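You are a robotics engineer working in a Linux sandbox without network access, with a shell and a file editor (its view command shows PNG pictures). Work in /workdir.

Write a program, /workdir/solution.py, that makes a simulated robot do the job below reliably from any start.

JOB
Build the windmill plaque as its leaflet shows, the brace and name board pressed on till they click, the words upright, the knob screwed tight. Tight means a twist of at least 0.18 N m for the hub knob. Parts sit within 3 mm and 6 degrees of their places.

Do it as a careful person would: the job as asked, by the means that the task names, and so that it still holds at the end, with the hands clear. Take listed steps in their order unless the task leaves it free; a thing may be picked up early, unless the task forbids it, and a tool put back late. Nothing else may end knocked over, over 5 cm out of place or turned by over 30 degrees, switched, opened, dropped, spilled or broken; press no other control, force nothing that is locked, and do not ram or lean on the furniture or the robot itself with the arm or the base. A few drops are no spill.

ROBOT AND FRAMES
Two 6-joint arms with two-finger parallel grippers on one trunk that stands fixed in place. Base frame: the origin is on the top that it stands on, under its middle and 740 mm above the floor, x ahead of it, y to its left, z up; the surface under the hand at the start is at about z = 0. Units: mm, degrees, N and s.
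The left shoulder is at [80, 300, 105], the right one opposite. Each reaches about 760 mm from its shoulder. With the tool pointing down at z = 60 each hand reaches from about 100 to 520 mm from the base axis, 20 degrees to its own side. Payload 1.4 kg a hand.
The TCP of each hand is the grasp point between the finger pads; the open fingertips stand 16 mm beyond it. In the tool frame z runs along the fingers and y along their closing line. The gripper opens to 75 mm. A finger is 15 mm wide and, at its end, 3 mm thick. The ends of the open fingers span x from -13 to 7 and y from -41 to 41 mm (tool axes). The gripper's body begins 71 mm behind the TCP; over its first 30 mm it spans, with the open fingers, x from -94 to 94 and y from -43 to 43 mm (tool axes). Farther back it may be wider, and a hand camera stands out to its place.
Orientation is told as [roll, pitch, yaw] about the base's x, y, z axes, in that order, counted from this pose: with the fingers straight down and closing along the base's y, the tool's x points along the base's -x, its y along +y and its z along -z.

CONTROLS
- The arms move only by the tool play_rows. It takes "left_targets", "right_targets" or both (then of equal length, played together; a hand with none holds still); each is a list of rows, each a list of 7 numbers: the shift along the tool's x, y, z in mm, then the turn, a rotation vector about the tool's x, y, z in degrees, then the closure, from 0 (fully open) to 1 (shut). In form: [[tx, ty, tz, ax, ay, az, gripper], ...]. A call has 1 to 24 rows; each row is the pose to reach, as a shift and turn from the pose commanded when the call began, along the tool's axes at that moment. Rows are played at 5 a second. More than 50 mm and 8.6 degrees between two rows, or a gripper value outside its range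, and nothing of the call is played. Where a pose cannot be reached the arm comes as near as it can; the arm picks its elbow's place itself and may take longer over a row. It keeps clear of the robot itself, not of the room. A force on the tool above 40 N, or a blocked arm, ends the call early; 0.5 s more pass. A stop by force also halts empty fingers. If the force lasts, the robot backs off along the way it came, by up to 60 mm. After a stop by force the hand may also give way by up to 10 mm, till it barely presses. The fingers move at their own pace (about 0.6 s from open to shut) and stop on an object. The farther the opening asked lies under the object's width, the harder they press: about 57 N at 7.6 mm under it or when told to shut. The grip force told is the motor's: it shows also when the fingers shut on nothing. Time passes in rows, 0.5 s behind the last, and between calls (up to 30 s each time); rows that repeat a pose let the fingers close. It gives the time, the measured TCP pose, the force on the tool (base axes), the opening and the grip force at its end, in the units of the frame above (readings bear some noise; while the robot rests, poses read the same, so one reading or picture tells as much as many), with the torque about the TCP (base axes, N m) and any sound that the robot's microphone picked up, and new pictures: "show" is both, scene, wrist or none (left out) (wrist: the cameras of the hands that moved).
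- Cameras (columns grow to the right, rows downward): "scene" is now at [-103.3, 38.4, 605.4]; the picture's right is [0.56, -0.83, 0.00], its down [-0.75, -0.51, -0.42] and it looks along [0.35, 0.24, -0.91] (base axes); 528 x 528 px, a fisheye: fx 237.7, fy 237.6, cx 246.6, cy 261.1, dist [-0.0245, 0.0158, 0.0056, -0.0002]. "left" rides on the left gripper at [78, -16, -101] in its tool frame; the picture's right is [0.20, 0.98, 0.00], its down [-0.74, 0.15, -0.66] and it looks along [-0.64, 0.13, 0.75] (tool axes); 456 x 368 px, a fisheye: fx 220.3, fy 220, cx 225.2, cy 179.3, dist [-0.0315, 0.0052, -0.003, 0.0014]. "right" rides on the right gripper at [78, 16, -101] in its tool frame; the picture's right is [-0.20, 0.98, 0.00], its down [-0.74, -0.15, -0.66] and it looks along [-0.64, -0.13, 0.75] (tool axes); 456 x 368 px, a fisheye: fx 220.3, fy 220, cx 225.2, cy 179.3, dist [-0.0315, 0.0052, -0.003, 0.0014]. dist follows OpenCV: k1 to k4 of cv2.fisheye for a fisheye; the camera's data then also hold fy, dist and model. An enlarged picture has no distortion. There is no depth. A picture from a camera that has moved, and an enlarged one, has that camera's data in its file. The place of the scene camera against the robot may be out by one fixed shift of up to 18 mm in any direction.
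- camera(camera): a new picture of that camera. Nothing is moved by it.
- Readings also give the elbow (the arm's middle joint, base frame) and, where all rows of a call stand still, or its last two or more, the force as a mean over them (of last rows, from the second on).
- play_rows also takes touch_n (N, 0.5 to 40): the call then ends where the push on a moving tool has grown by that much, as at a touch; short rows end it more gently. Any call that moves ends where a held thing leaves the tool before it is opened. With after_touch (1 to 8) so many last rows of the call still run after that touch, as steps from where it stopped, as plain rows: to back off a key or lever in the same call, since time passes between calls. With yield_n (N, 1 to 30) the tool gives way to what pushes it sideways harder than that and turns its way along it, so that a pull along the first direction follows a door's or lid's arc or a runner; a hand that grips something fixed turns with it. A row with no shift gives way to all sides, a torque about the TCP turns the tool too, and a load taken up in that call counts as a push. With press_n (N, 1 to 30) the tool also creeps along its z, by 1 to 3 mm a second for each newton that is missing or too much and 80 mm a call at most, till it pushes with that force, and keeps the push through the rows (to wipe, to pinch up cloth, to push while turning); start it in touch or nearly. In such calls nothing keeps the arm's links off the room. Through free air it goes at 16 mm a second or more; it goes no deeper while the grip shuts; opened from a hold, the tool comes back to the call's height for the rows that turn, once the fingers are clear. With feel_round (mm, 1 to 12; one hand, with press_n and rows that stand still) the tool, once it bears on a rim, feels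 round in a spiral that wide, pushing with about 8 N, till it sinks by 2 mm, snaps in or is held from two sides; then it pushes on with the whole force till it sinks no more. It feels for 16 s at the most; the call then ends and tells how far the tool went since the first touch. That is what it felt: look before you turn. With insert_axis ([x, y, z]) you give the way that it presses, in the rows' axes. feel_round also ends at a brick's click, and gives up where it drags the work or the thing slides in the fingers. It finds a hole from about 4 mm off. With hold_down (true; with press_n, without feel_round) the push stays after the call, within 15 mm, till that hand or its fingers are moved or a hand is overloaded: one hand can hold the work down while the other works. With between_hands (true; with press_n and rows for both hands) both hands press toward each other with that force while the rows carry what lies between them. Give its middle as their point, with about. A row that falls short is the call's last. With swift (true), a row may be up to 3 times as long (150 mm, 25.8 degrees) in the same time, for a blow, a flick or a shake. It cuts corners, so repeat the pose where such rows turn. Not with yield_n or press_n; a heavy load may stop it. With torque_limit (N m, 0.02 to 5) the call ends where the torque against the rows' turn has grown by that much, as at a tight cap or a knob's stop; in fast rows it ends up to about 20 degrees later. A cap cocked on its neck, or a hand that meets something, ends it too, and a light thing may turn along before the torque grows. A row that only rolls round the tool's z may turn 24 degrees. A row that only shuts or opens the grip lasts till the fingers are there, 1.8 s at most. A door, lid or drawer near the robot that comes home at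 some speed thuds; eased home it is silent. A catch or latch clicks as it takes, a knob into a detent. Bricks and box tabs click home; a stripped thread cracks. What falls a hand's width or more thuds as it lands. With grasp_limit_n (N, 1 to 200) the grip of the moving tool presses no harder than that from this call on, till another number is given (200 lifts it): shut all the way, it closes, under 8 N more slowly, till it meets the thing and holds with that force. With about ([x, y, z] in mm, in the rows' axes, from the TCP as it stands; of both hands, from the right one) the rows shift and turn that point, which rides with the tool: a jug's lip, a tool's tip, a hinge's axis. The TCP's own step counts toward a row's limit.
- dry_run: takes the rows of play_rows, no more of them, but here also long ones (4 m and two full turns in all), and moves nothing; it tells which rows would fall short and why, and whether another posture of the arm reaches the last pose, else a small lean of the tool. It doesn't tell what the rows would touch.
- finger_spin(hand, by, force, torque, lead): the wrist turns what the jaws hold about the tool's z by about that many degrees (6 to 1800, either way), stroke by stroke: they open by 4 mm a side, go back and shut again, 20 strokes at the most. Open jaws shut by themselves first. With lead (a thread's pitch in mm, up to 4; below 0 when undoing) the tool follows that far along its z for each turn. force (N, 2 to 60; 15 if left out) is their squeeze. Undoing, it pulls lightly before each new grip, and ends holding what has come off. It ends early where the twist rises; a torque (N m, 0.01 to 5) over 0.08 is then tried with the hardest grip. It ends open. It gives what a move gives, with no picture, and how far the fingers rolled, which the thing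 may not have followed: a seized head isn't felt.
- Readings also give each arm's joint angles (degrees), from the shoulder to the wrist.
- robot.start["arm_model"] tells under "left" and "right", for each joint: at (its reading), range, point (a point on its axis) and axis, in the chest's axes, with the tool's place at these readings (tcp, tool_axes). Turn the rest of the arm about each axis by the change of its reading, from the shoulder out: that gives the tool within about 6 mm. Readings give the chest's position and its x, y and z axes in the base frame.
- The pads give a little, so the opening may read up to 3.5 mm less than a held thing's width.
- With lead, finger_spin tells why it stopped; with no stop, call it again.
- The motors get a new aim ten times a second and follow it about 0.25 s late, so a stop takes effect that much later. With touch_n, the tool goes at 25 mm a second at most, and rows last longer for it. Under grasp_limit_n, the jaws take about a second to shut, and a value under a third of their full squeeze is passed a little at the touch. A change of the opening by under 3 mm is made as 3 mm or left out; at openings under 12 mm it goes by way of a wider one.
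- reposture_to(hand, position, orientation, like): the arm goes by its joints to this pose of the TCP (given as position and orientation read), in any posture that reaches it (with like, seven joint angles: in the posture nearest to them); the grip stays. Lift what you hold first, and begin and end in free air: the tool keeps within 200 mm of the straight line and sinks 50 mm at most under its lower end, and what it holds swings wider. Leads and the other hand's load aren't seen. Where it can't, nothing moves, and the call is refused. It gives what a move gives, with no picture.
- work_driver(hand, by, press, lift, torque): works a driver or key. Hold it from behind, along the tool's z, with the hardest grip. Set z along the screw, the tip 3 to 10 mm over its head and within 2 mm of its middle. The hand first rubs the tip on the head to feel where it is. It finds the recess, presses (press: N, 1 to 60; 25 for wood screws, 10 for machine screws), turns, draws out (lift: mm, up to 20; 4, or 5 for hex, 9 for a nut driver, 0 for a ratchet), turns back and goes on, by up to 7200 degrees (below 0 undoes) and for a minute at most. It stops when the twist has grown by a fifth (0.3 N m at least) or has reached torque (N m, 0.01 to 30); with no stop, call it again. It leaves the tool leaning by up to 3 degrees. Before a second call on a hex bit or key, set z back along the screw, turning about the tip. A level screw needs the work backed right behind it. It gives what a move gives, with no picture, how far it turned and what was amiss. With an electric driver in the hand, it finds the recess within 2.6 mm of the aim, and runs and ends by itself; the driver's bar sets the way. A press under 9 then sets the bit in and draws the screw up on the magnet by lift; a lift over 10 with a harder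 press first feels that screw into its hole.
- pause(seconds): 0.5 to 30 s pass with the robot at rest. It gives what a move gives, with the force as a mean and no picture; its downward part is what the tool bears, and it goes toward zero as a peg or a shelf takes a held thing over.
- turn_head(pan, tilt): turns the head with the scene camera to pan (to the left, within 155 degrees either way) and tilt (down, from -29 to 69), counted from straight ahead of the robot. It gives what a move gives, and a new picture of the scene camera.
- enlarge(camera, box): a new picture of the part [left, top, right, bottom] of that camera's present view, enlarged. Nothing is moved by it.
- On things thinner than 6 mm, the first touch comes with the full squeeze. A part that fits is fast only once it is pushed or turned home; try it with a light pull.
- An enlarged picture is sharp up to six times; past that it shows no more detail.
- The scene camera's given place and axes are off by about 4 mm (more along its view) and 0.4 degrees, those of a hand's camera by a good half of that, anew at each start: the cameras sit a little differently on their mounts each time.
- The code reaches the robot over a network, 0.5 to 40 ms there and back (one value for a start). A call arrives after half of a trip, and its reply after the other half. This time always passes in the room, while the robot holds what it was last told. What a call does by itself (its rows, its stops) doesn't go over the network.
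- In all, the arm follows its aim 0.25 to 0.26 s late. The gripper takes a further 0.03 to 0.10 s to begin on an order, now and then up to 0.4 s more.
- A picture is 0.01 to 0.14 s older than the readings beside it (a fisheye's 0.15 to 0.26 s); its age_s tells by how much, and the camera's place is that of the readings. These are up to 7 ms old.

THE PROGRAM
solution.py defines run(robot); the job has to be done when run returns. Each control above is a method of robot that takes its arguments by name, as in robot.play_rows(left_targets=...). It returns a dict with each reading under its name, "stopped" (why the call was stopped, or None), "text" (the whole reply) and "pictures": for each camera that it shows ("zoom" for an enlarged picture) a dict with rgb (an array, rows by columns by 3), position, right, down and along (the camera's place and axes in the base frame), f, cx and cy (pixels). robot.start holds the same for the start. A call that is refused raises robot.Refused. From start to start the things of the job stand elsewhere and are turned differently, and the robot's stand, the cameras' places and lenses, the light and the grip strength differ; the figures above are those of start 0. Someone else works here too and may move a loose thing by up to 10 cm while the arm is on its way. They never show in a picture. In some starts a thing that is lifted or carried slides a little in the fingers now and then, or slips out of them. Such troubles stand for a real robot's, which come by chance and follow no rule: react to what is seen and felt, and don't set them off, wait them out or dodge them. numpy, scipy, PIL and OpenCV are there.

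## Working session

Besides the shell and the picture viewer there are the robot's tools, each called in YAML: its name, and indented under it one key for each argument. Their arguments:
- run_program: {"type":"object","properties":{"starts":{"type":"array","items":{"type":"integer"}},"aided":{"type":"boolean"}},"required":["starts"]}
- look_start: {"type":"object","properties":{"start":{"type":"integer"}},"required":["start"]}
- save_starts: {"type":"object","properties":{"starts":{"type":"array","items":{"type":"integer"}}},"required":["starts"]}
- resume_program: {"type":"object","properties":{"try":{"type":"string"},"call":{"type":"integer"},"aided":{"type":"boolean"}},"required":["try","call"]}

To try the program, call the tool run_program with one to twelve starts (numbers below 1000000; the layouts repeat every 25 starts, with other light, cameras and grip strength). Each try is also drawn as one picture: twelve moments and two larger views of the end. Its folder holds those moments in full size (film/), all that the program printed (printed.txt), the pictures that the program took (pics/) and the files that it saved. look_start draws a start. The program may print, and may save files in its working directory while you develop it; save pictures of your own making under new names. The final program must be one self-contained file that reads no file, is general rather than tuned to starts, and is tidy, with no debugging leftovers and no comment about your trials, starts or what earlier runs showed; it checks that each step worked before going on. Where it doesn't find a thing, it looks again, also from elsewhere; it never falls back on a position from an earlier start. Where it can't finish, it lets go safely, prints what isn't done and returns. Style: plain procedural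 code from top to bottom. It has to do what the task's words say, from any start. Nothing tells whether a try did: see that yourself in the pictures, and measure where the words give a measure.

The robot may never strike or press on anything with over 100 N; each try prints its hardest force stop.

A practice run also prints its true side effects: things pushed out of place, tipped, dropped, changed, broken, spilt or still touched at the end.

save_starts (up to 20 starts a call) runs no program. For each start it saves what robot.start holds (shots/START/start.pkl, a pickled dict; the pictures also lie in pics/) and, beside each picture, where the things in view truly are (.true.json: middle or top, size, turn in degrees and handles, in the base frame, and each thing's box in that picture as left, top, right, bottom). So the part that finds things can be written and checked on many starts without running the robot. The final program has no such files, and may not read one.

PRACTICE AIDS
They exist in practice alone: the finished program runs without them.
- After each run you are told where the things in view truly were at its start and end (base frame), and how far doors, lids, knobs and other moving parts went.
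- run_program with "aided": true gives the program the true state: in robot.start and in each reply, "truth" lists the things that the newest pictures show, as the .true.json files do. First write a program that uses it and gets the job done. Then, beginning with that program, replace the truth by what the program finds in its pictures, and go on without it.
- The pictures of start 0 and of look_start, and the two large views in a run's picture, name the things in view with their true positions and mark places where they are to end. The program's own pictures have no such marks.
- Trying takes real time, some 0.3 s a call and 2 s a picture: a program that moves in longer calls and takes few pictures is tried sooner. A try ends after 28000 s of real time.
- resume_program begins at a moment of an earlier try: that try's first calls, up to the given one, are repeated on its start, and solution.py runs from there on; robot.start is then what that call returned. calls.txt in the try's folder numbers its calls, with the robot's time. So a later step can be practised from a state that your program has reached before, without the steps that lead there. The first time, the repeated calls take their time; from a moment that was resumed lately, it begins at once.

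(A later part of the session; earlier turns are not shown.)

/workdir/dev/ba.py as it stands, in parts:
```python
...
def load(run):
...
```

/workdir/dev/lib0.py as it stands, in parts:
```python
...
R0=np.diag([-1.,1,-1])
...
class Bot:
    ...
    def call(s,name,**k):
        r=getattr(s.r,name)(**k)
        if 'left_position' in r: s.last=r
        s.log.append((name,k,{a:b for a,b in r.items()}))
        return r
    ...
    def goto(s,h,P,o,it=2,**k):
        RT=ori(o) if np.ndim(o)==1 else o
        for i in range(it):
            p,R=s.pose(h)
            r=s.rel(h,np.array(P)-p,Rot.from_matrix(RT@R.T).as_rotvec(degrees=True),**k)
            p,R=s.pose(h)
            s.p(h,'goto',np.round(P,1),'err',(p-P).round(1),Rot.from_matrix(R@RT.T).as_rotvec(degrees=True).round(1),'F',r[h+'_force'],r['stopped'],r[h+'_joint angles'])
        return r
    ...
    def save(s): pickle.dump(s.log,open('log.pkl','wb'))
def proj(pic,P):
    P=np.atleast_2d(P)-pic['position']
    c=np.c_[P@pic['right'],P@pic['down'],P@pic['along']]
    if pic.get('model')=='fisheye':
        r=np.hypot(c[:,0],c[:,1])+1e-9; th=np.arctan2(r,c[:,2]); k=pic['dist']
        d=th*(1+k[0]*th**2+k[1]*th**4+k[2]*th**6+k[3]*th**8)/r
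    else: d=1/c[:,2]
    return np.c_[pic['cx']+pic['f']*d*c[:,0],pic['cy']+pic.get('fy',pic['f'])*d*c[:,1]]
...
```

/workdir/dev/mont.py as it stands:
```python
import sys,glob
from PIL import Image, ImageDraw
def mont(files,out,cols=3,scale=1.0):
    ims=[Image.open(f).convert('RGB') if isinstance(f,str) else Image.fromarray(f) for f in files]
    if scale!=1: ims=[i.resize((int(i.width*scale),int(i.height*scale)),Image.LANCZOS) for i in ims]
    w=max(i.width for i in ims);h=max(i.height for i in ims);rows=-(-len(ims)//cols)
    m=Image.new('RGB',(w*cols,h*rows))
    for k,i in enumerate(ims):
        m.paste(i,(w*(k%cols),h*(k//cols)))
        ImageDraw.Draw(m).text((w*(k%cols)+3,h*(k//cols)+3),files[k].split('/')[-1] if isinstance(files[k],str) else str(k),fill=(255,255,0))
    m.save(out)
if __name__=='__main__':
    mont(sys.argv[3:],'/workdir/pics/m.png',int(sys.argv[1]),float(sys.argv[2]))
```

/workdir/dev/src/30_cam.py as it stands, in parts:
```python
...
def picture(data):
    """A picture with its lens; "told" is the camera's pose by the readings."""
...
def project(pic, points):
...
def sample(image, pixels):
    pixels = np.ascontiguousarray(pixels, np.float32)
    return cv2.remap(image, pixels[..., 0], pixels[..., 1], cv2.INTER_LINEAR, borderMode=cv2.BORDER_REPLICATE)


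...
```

```bash
cd /workdir; ls runs/007_start1/pics | grep png | tr '\n' ' '; sed -n 120,200p runs/007_start1/calls.txt | tr '\n' ';'; cat runs/007_start1/log.txt | cut -c1-150 | tail -50
```

```text
000_left.png 000_right.png 000_scene.png 001_scene.png 003_scene.png 005_right.png 006_zoom.png 013_right.png 014_zoom.png 021_left.png 022_zoom.png 024_left.png 025_zoom.png 033_scene.png 035_scene.png 037_left.png 038_zoom.png 045_left.png 046_zoom.png 053_right.png 054_zoom.png 056_right.png 057_zoom.png 065_scene.png 067_scene.png 069_left.png 070_zoom.png 077_left.png 078_zoom.png 085_right.png 086_zoom.png 088_right.png 089_zoom.png 097_scene.png 099_scene.png 101_left.png 102_zoom.png 109_left.png 110_zoom.png 116_right.png 117_zoom.png 119_right.png 120_zoom.png 128_scene.png 130_scene.png 132_left.png 133_zoom.png 139_left.png 140_zoom.png 147_right.png 148_zoom.png 150_right.png 151_zoom.png 158_scene.png 160_scene.png 162_left.png 163_zoom.png 169_left.png 170_zoom.png 176_right.png 177_zoom.png 180_right.png 181_zoom.png 120 137.1 s camera;121 137.1 s enlarge;122 139.2 s play_rows;123 140.4 s play_rows;124 143.7 s play_rows;125 146.6 s play_rows;126 146.6 s camera;127 146.6 s enlarge;128 149.4 s play_rows;129 149.4 s camera;130 149.4 s enlarge;131 152.3 s play_rows;132 154.6 s play_rows;133 156.0 s play_rows;134 157.3 s play_rows;135 158.6 s play_rows;136 158.6 s camera;137 161.0 s play_rows;138 161.0 s camera;139 161.9 s play_rows;140 161.9 s camera;141 161.9 s enlarge;142 163.1 s play_rows;143 164.0 s play_rows;144 164.9 s play_rows;145 166.3 s play_rows;146 167.7 s play_rows;147 167.7 s camera;148 167.7 s enlarge;149 170.2 s play_rows;150 171.3 s play_rows;151 174.7 s play_rows;152 177.6 s play_rows;153 177.6 s camera;154 177.6 s enlarge;155 180.4 s play_rows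;156 180.4 s camera;157 180.4 s enlarge;158 183.3 s play_rows;159 186.2 s play_rows;160 187.4 s play_rows;161 188.3 s play_rows;162 189.6 s play_rows;left goto [295.3 316.5  80. ] err [ 1.1  0.2 -1.3] [ 0.1  0.1 -0.1] F [0.7, 1.2, -2.1] None [7.1, -8.7, 0.0, 123.3, 63.8, 90.6, -86.7]
left goto [296.2 316.3  35.9] err [ 0.8 -1.9  2.5] [-0.2 -0.6 -0.1] F [0.5, 0.9, 1.0] None [7.4, -6.5, 0.0, 130.9, 53.3, 90.4, -86.5]
left goto [296.2 316.3  35.9] err [-0.7  0.3 -1.5] [-0.1  0.3  0.2] F [-1.2, 0.2, -0.4] None [7.0, -5.6, 0.0, 131.0, 53.1, 90.4, -86.5]
left goto [296.3 316.3  29.9] err [-1.4  0.9  0.2] [-0.1 -0.   0.2] F [1.1, -0.4, 0.6] None [6.9, -5.6, 0.0, 132.2, 51.7, 90.4, -86.6]
grip 27.4 50.2
left goto [295.1 316.5  90. ] err [ 0.4  2.8 -2.3] [0.  0.1 0.2] F [-0.2, -0.4, -2.2] None [6.4, -9.0, 0.0, 121.5, 66.0, 90.4, -87.1]
left goto [330. 150. 170.] err [-1.6  3.4 -1. ] [ 0.2 -0.8 -3. ] F [1.9, -0.2, -0.1] None [25.7, 16.8, 0.0, 75.0, 87.5, 90.5, 22.7]
right goto [ 300. -200.  170.] err [-0.3 -0.8 -2.5] [-0.1  0.1 -0.1] F [-2.9, -1.3, -1.3] None [19.3, 7.0, 0.0, 87.6, 85.6, 90.0, 19.3]
left goto [350.  50. 170.] err [ 0.8 -2.8  0.5] [-0.   0.1  0.4] F [0.0, 1.5, 3.1] None [14.6, 12.1, 0.0, 129.4, -32.7, 15.8, 71.9]
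right goto [370. -30. 165.] err [-0.1  0.6  1.7] [-0.1 -0.1 -0.4] F [-0.2, -0.2, 1.3] None [17.3, 13.9, 0.0, 113.7, 4.0, 23.1, 50.6]
left goto [370.  90. 170.] err [-1.   1.7 -0.8] [-0.1  0.1 -0.2] F [-3.3, 1.2, -1.8] None [23.2, 24.0, 0.0, 67.8, 80.2, 71.5, 24.2]
right goto [ 300. -250.  170.] err [ 1.8  0.1 -0.8] [ 0.1 -0.1  0.2] F [2.9, 0.9, 1.3] None [9.9, 4.5, 0.0, 89.8, 85.5, 89.9, 9.7]
left goto [295.1 316.5  90. ] err [0.1 0.5 0.2] [-0.3  0.3  0.3] F [-4.3, 0.7, -1.8] None [6.8, -9.0, 0.0, 120.8, 66.8, 90.2, -86.6]
left goto [296.3 316.3  30.9] err [-3.  -0.7  0.7] [ 0.2 -0.2  0.1] F [0.6, 0.3, 1.2] None [7.5, -6.2, 0.0, 132.4, 51.9, 90.7, -86.1]
grip 52.4 0.2
left goto [294.6 316.6 120. ] err [ 2.1 -1.4 -1.5] [ 0.1  0.2 -0. ] F [1.8, 0.1, 0.0] None [7.5, -9.3, 0.0, 114.7, 73.1, 90.6, -86.2]
left goto [170.9 150.5  76.4] err [ 2.6  0.4 -0.5] [ 0.1  0.1 -0.3] F [1.0, -2.2, 0.9] None [48.9, -9.8, 0.0, 124.5, 63.9, 90.4, 17.9]
left goto [170.9 150.5  76.4] err [ 0.3 -0.5  0.7] [-0.1 -0.3  0.1] F [2.2, -1.4, 0.2] None [49.6, -10.4, 0.0, 124.6, 64.0, 90.6, 19.0]
left goto [171.4 149.9  32.3] err [-2.   0.9 -0.9] [-0.   0.1  0.2] F [0.4, -0.7, 1.0] None [49.5, -7.4, 0.0, 133.1, 52.9, 90.3, 19.1]
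left goto [171.4 149.9  32.3] err [ 0.2  0.1 -0. ] [-0.   0.1  0.3] F [-1.5, 1.7, -0.3] None [49.3, -7.1, 0.0, 132.6, 53.0, 90.3, 18.8]
left goto [171.5 149.8  26.3] err [0.3 0.1 1.8] [-0.1 -0.3 -0. ] F [-1.2, 1.0, 0.7] None [49.5, -6.9, 0.0, 133.4, 51.7, 90.6, 18.8]
grip 26.6 50.0
left goto [170.8 150.7  86.4] err [-1.5  0.5 -0.4] [-0.1 -0.2 -0.3] F [0.2, 0.0, -1.1] None [49.8, -11.2, 0.0, 123.3, 66.1, 90.5, 18.8]
left goto [330. 150. 170.] err [ 0.   0.3 -3.2] [-0.2 -0.3  0.2] F [-5.6, 1.6, -3.2] None [25.4, 17.5, 0.0, 74.7, 87.4, 89.9, 25.6]
right goto [ 300. -200.  170.] err [ 0.3 -1.7  1.5] [ 0.3 -0.2  0.4] F [-5.0, -0.8, -3.1] None [19.1, 6.8, 0.0, 86.7, 86.2, 89.8, 18.7]
left goto [350.  50. 170.] err [ 0.8 -1.1  0.9] [0.5 0.6 0.1] F [0.3, -0.1, 0.8] None [14.3, 11.7, 0.0, 128.5, -29.0, 15.4, 70.0]
right goto [370. -30. 165.] err [ 1.2 -1.  -3.5] [-0.5  0.3 -0.6] F [-0.1, -0.8, 1.3] None [17.0, 14.5, 0.0, 113.8, 4.5, 23.3, 50.0]
left goto [370.  90. 170.] err [1.  0.4 1.6] [-0.3 -0.4 -0.2] F [-1.7, 0.9, -0.5] None [23.2, 24.2, 0.0, 66.9, 80.3, 71.5, 24.4]
right goto [ 300. -250.  170.] err [1.1 1.7 2. ] [0.4 0.  0.1] F [0.0, -0.3, -0.6] None [10.0, 4.6, 0.0, 89.1, 86.2, 89.6, 9.9]
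left goto [170.8 150.7  86.4] err [-1.9  0.9  2.6] [-0.3  0.5 -0. ] F [0.3, -1.0, 0.6] None [49.2, -11.0, 0.0, 122.5, 67.1, 89.8, 18.5]
left goto [171.5 149.8  27.3] err [ 1.  -0.8 -0.4] [0.1 0.2 0.1] F [-0.4, 0.0, 7.4] None [49.3, -6.1, 0.0, 133.0, 51.7, 90.3, 18.7]
grip 52.4 0.0
left goto [170.4 151.1 116.5] err [-0.  -0.1 -1.5] [-0.  -0.4 -0.1] F [3.0, -2.7, 0.8] None [49.7, -11.6, 0.0, 117.0, 72.8, 90.8, 18.9]
left goto [222.8 357.3  78.8] err [-0.7  2.5 -0.7] [ 0.5 -0.2  0.2] F [-2.4, 0.5, -0.8] None [-9.8, -16.2, 0.0, 129.0, 65.4, 90.9, -40.4]
left goto [222.8 357.3  78.8] err [ 1.3 -0.1  0.5] [ 0.   0.2 -0. ] F [-2.2, 0.9, -1.1] None [-9.4, -15.4, 0.0, 128.1, 65.9, 90.5, -40.1]
left goto [223.7 357.5  34.7] err [ 0.4 -1.7  1.1] [-0.3 -0.1  0.1] F [-0.5, -0.3, 1.5] None [-9.2, -13.1, 0.0, 136.6, 54.8, 90.2, -39.9]
left goto [223.7 357.5  34.7] err [-1.4 -0.4  0.2] [-0.2  0.   0.1] F [1.6, 0.0, 0.3] None [-9.6, -13.2, 0.0, 136.9, 54.8, 90.2, -40.3]
left goto [223.8 357.5  28.6] err [ 0.7 -0.7 -0.1] [ 0.2  0.1 -0.1] F [-0.6, 0.0, 1.2] None [-9.1, -12.1, 0.0, 137.7, 52.9, 90.7, -39.8]
grip 53.6 49.7
left goto [222.6 357.3  88.8] err [-1.9 -1.8 -0.6] [ 0.2 -0.3 -0.4] F [0.6, 0.6, -1.3] None [-8.9, -17.1, 0.0, 127.3, 67.9, 90.6, -39.9]
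left goto [330. 150. 170.] err [ 1.5  4.4 -2.7] [ 0.  -0.4  0. ] F [-3.7, 1.3, -2.4] None [24.9, 17.3, 0.0, 74.8, 87.4, 90.2, 24.9]
right goto [ 300. -200.  170.] err [-1.5 -0.7 -4.3] [-0.   0.6  0.4] F [-1.0, -1.0, -1.0] None [19.3, 7.1, 0.0, 87.9, 85.5, 89.8, 18.9]
left goto [350.  50. 170.] err [ 0.5 -2.5  2.3] [0.2 0.2 0.8] F [-4.2, -0.1, -0.3] None [14.6, 11.5, 0.0, 129.5, -31.8, 16.2, 71.8]
right goto [370. -30. 165.] err [ 2.7 -3.6  2.8] [-0.4 -0.3 -0.2] F [-0.4, -1.4, 1.5] None [16.6, 14.2, 0.0, 112.4, 6.8, 22.7, 48.6]
left goto [370.  90. 170.] err [1.3 0.6 1.1] [-0.4  0.2 -0.8] F [-4.6, 2.2, -3.1] None [23.1, 25.0, 0.0, 66.0, 81.1, 71.1, 23.6]
right goto [ 300. -250.  170.] err [1.3 3.  0. ] [ 0.3  0.1 -0.1] F [2.8, -0.1, -0.2] None [10.3, 4.7, 0.0, 89.5, 85.8, 89.7, 10.4]
left goto [222.6 357.3  88.8] err [-0.9 -0.4 -1.7] [-0.2  0.1  0.4] F [2.8, 0.3, 1.3] None [-9.6, -16.2, 0.0, 126.8, 67.9, 90.3, -39.8]
left goto [223.8 357.5  29.6] err [0.6 1.2 2.1] [ 0.1  0.  -0. ] F [-0.3, -0.6, 0.5] None [-9.6, -12.4, 0.0, 137.2, 53.6, 90.6, -40.3]
grip 74.9 0.1
left goto [222.1 357.2 118.8] err [-0.3  0.8 -2.5] [ 0.1  0.  -0. ] F [0.2, -0.2, -0.9] None [-9.6, -16.7, 0.0, 120.6, 74.6, 90.6, -40.2]
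```

```bash
cd /workdir; P=runs/007_start1/pics; python3 dev/mont.py 4 0.85 $P/006_zoom.png $P/014_zoom.png $P/022_zoom.png $P/025_zoom.png $P/038_zoom.png $P/046_zoom.png $P/054_zoom.png $P/057_zoom.png $P/133_zoom.png $P/140_zoom.png $P/148_zoom.png $P/151_zoom.png; cp pics/m.png pics/ma.png;  P=runs/003_start1/pics; python3 dev/mont.py 4 0.7 $P/00[1-8]_zoom.png
```

```text
(no output)
```

View /workdir/pics/ma.png

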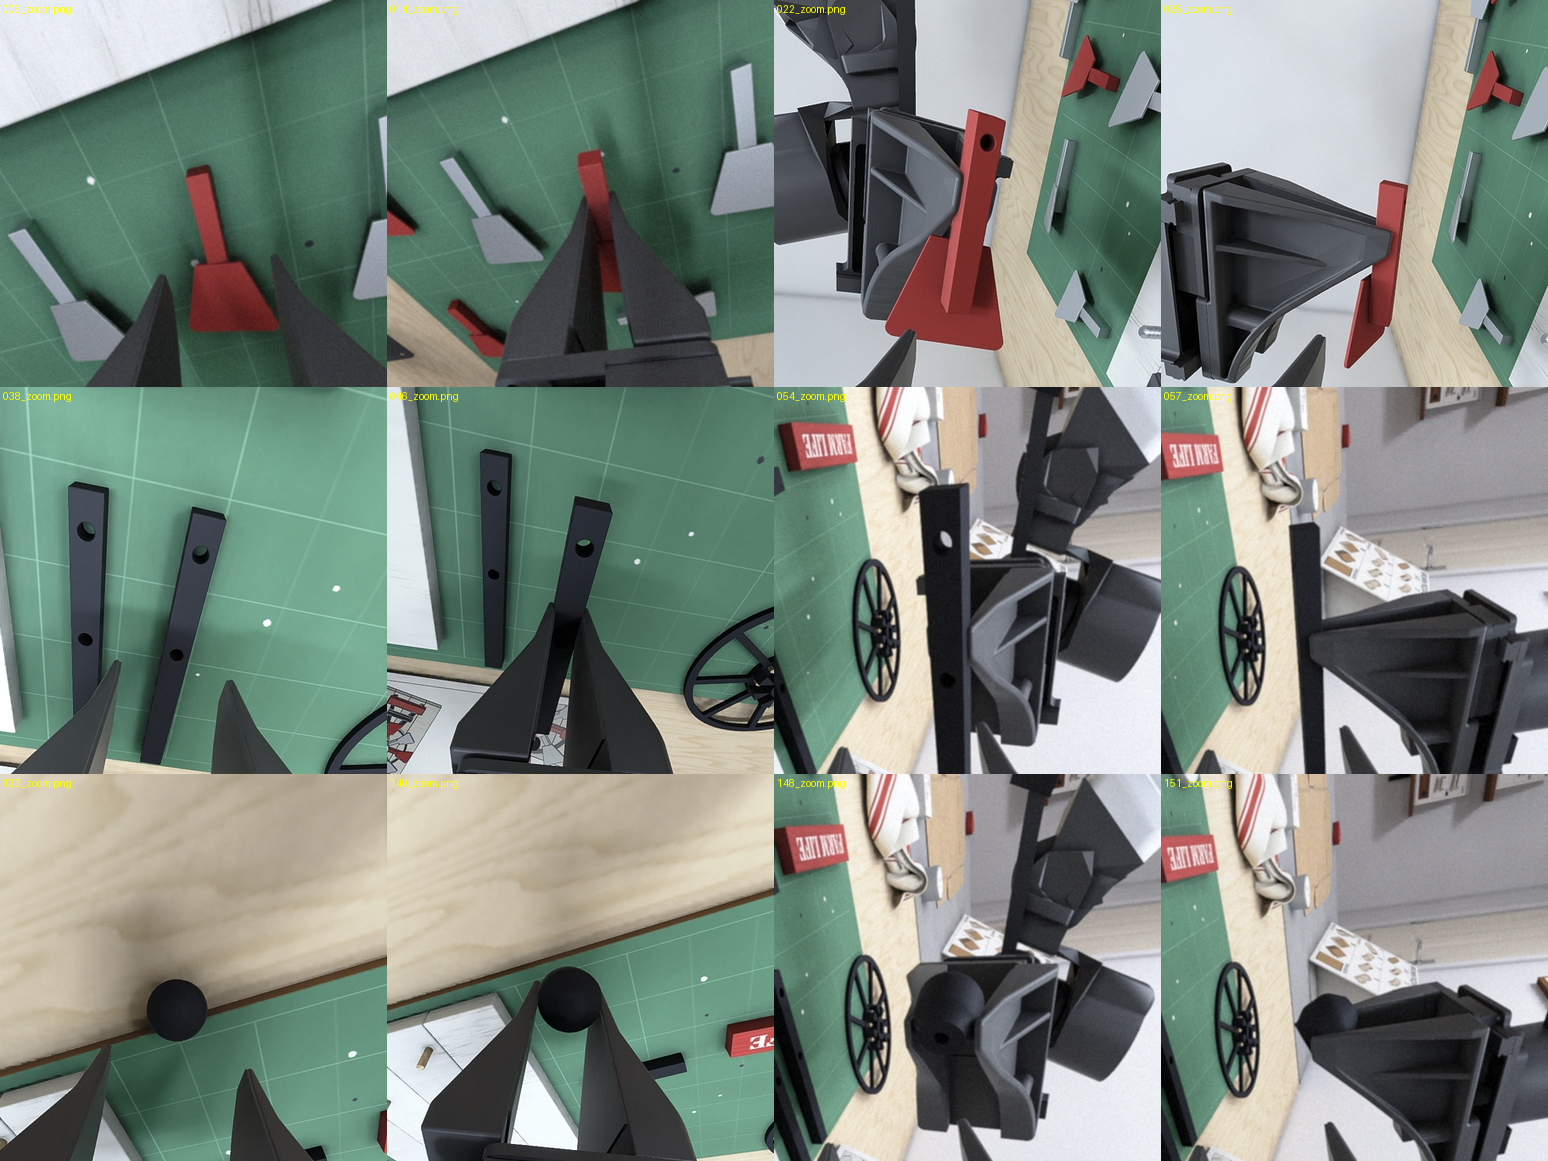

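View /workdir/pics/m.png

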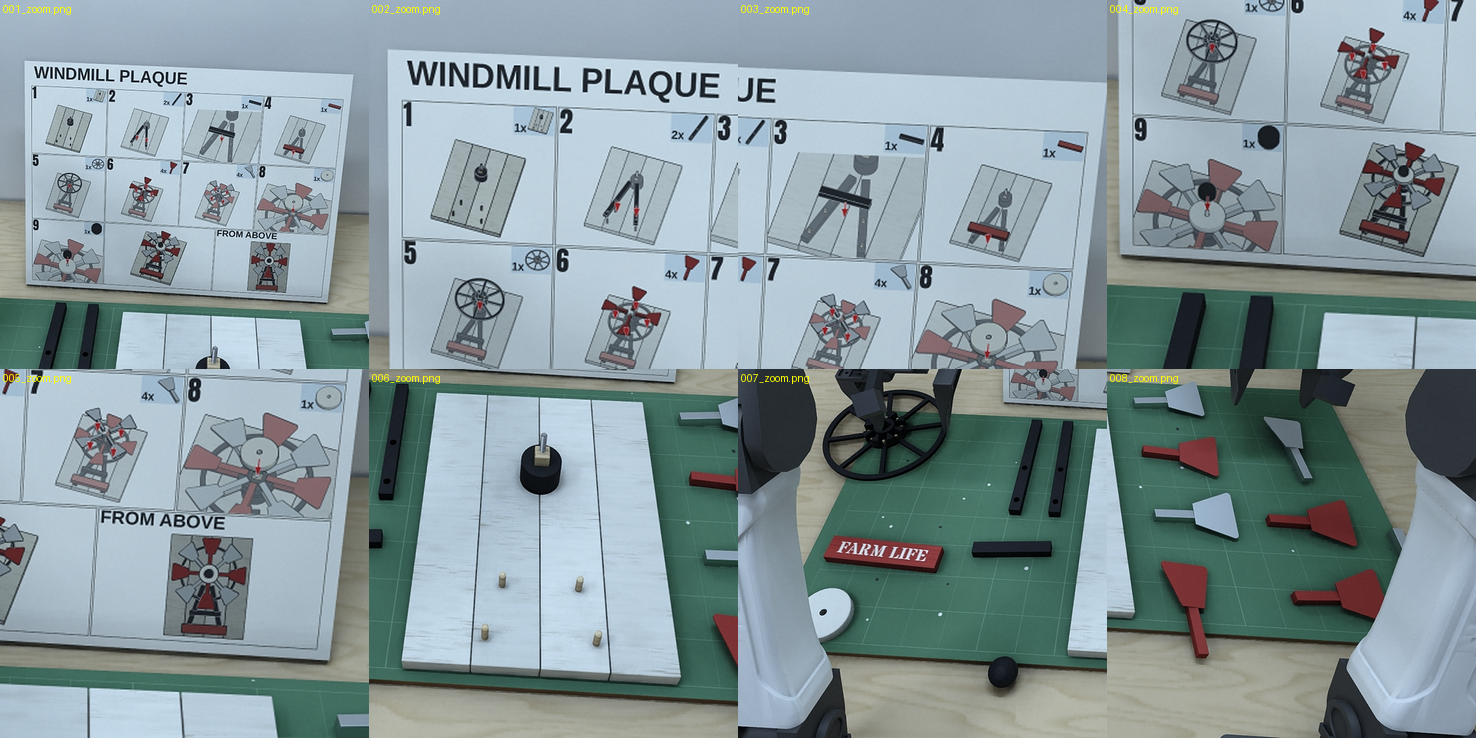

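```bash
cd /workdir; df -h . | tail -1; cat > dev/o1.py <<'E'
from ba import *
from mont import mont
import json
ims=[]
for n in (0,1,2,3,5,10):
    st=pickle.load(open('/workdir/shots/%d/start.pkl'%n,'rb'));pic=picture(st['pictures']['scene'])
    X,Y=np.meshgrid(np.arange(900,-500,-4.),np.arange(1100,-1000,-4.),indexing='ij');P=np.stack([X,Y,0*X],-1)
    im=np.clip(sample(pic['rgb'],project(pic,P)),0,255).astype(np.uint8)
    for y in range(-1000,1101,200): im[::5,min(int((1100-y)/4),524)]=(255,0,0) if y==0 else (0,0,255)
    for x in range(-400,901,200): im[min(int((900-x)/4),349),::5]=(255,0,0) if x==0 else (0,0,255)
    ims.append(im);print(n,st['head pan, tilt'],pic['told'][:3,3])
mont(ims,'/workdir/pics/m.png',3)
E
cd dev; python3 o1.py
```

```text
/dev/vda        252G  1.7G   80G   3% /
0 [34.2, 65.2] [-103.3   38.4  605.4]
1 [3.0, 43.7] [-63.9   5.  636.6]
2 [-26.6, 67.5] [-101.9  -29.1  602.7]
3 [8.6, 68.8] [-97.8   9.4 601.3]
5 [2.7, 50.1] [-70.9   4.3 626.2]
10 [20.0, 46.3] [-72.2  32.1 632.4]
```

View /workdir/pics/m.png

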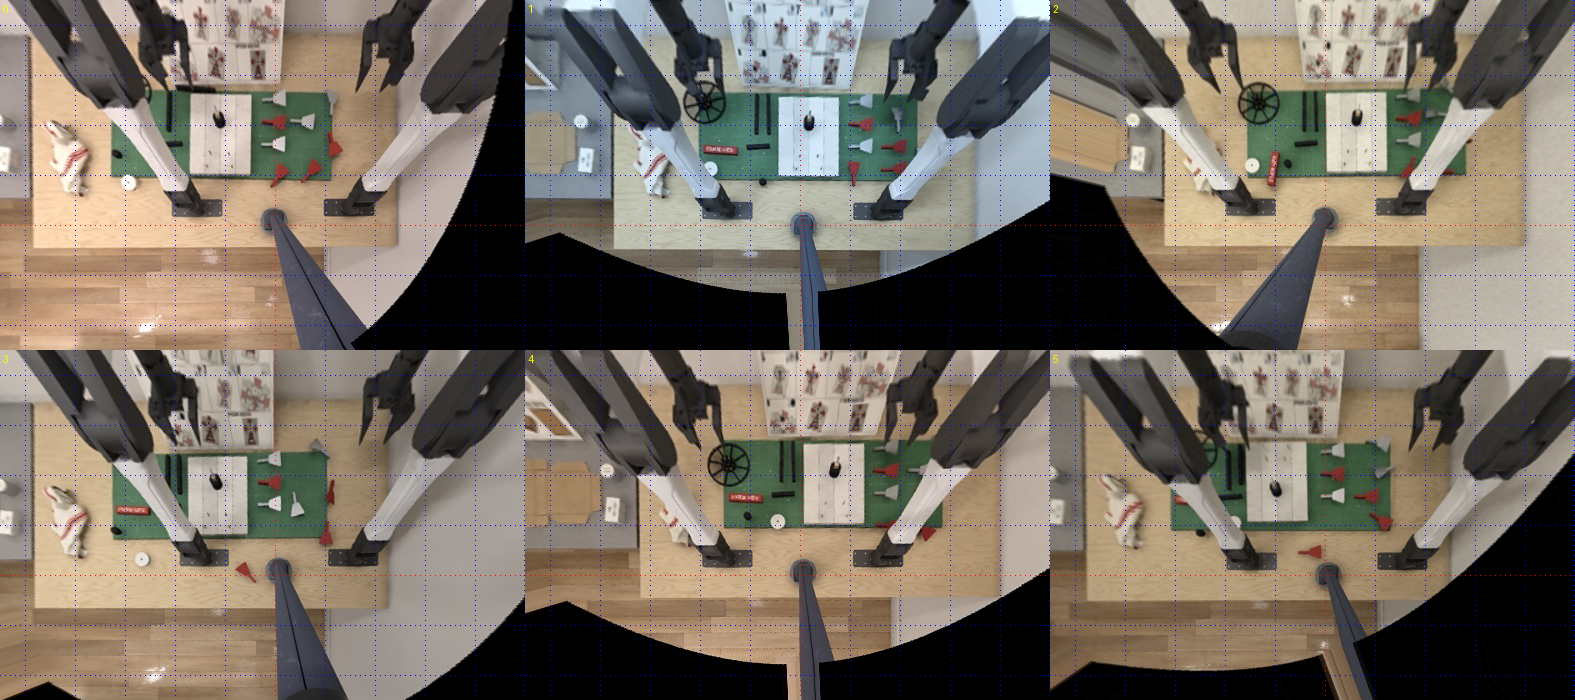

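```bash
cd /workdir; cat > solution.py <<'E'
import sys,os; sys.path.insert(0,'/workdir/dev')
from lib0 import *
def run(robot):
    b=Bot(robot)
    r=b.call('turn_head',pan=0,tilt=60)
    tr={t['name']:t for t in r['truth']}
    b.log.append(('start',{},{k:v for k,v in robot.start.items()}))
    px,py=tr['pallet plaque']['centre'][:2]
    def at(h,swing,rad,z,roll=0,pitch=0):
        sg=1 if h=='left' else -1;a=math.radians(swing)
        R=Rot.from_euler('z',swing,degrees=True)*Rot.from_euler('y',-pitch,degrees=True)*Rot.from_euler('z',roll,degrees=True)
        b.goto(h,[60+rad*math.cos(a),300*sg+rad*math.sin(a),z],R.as_matrix()@R0,it=1)
    at('left',15,190,150);at('right',-10,190,150)
    pic=b.call('camera',camera='scene')['pictures']['scene']
    def zoom(P,hh):
        u,v=proj(pic,np.array(P,float))[0];b.call('enlarge',camera='scene',box=[int(u-hh),int(v-hh),int(u+hh),int(v+hh)])
    for dy in(-330,0,330): zoom([250,py+dy,0],105)
    zoom([px+230,py+50,130],70)
    for h,sg in[('left',1),('right',-1)]:
        sw=math.degrees(math.atan2(py-300*sg,px-60));d=math.hypot(py-300*sg,px-60)
        at(h,sw,min(max(d-110,200),390),160,0,10);b.call('camera',camera=h)
        at(h,-55*sg,220,130,-35*sg);b.call('camera',camera=h)
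        at(h,0,260,170,0,5);b.call('camera',camera=h)
        if h=='left': at(h,65,220,170,20);b.call('camera',camera=h)
        elif py<0: at(h,-35,220,170,-20);b.call('camera',camera=h)
        at(h,15 if sg>0 else -10,190,150)
    for n,k,r in b.log:
        for p in r.get('pictures',{}).values(): p['rgb']=np.asarray(p['rgb'],np.uint8)
    b.save()
E
```

```text
(no output)
```

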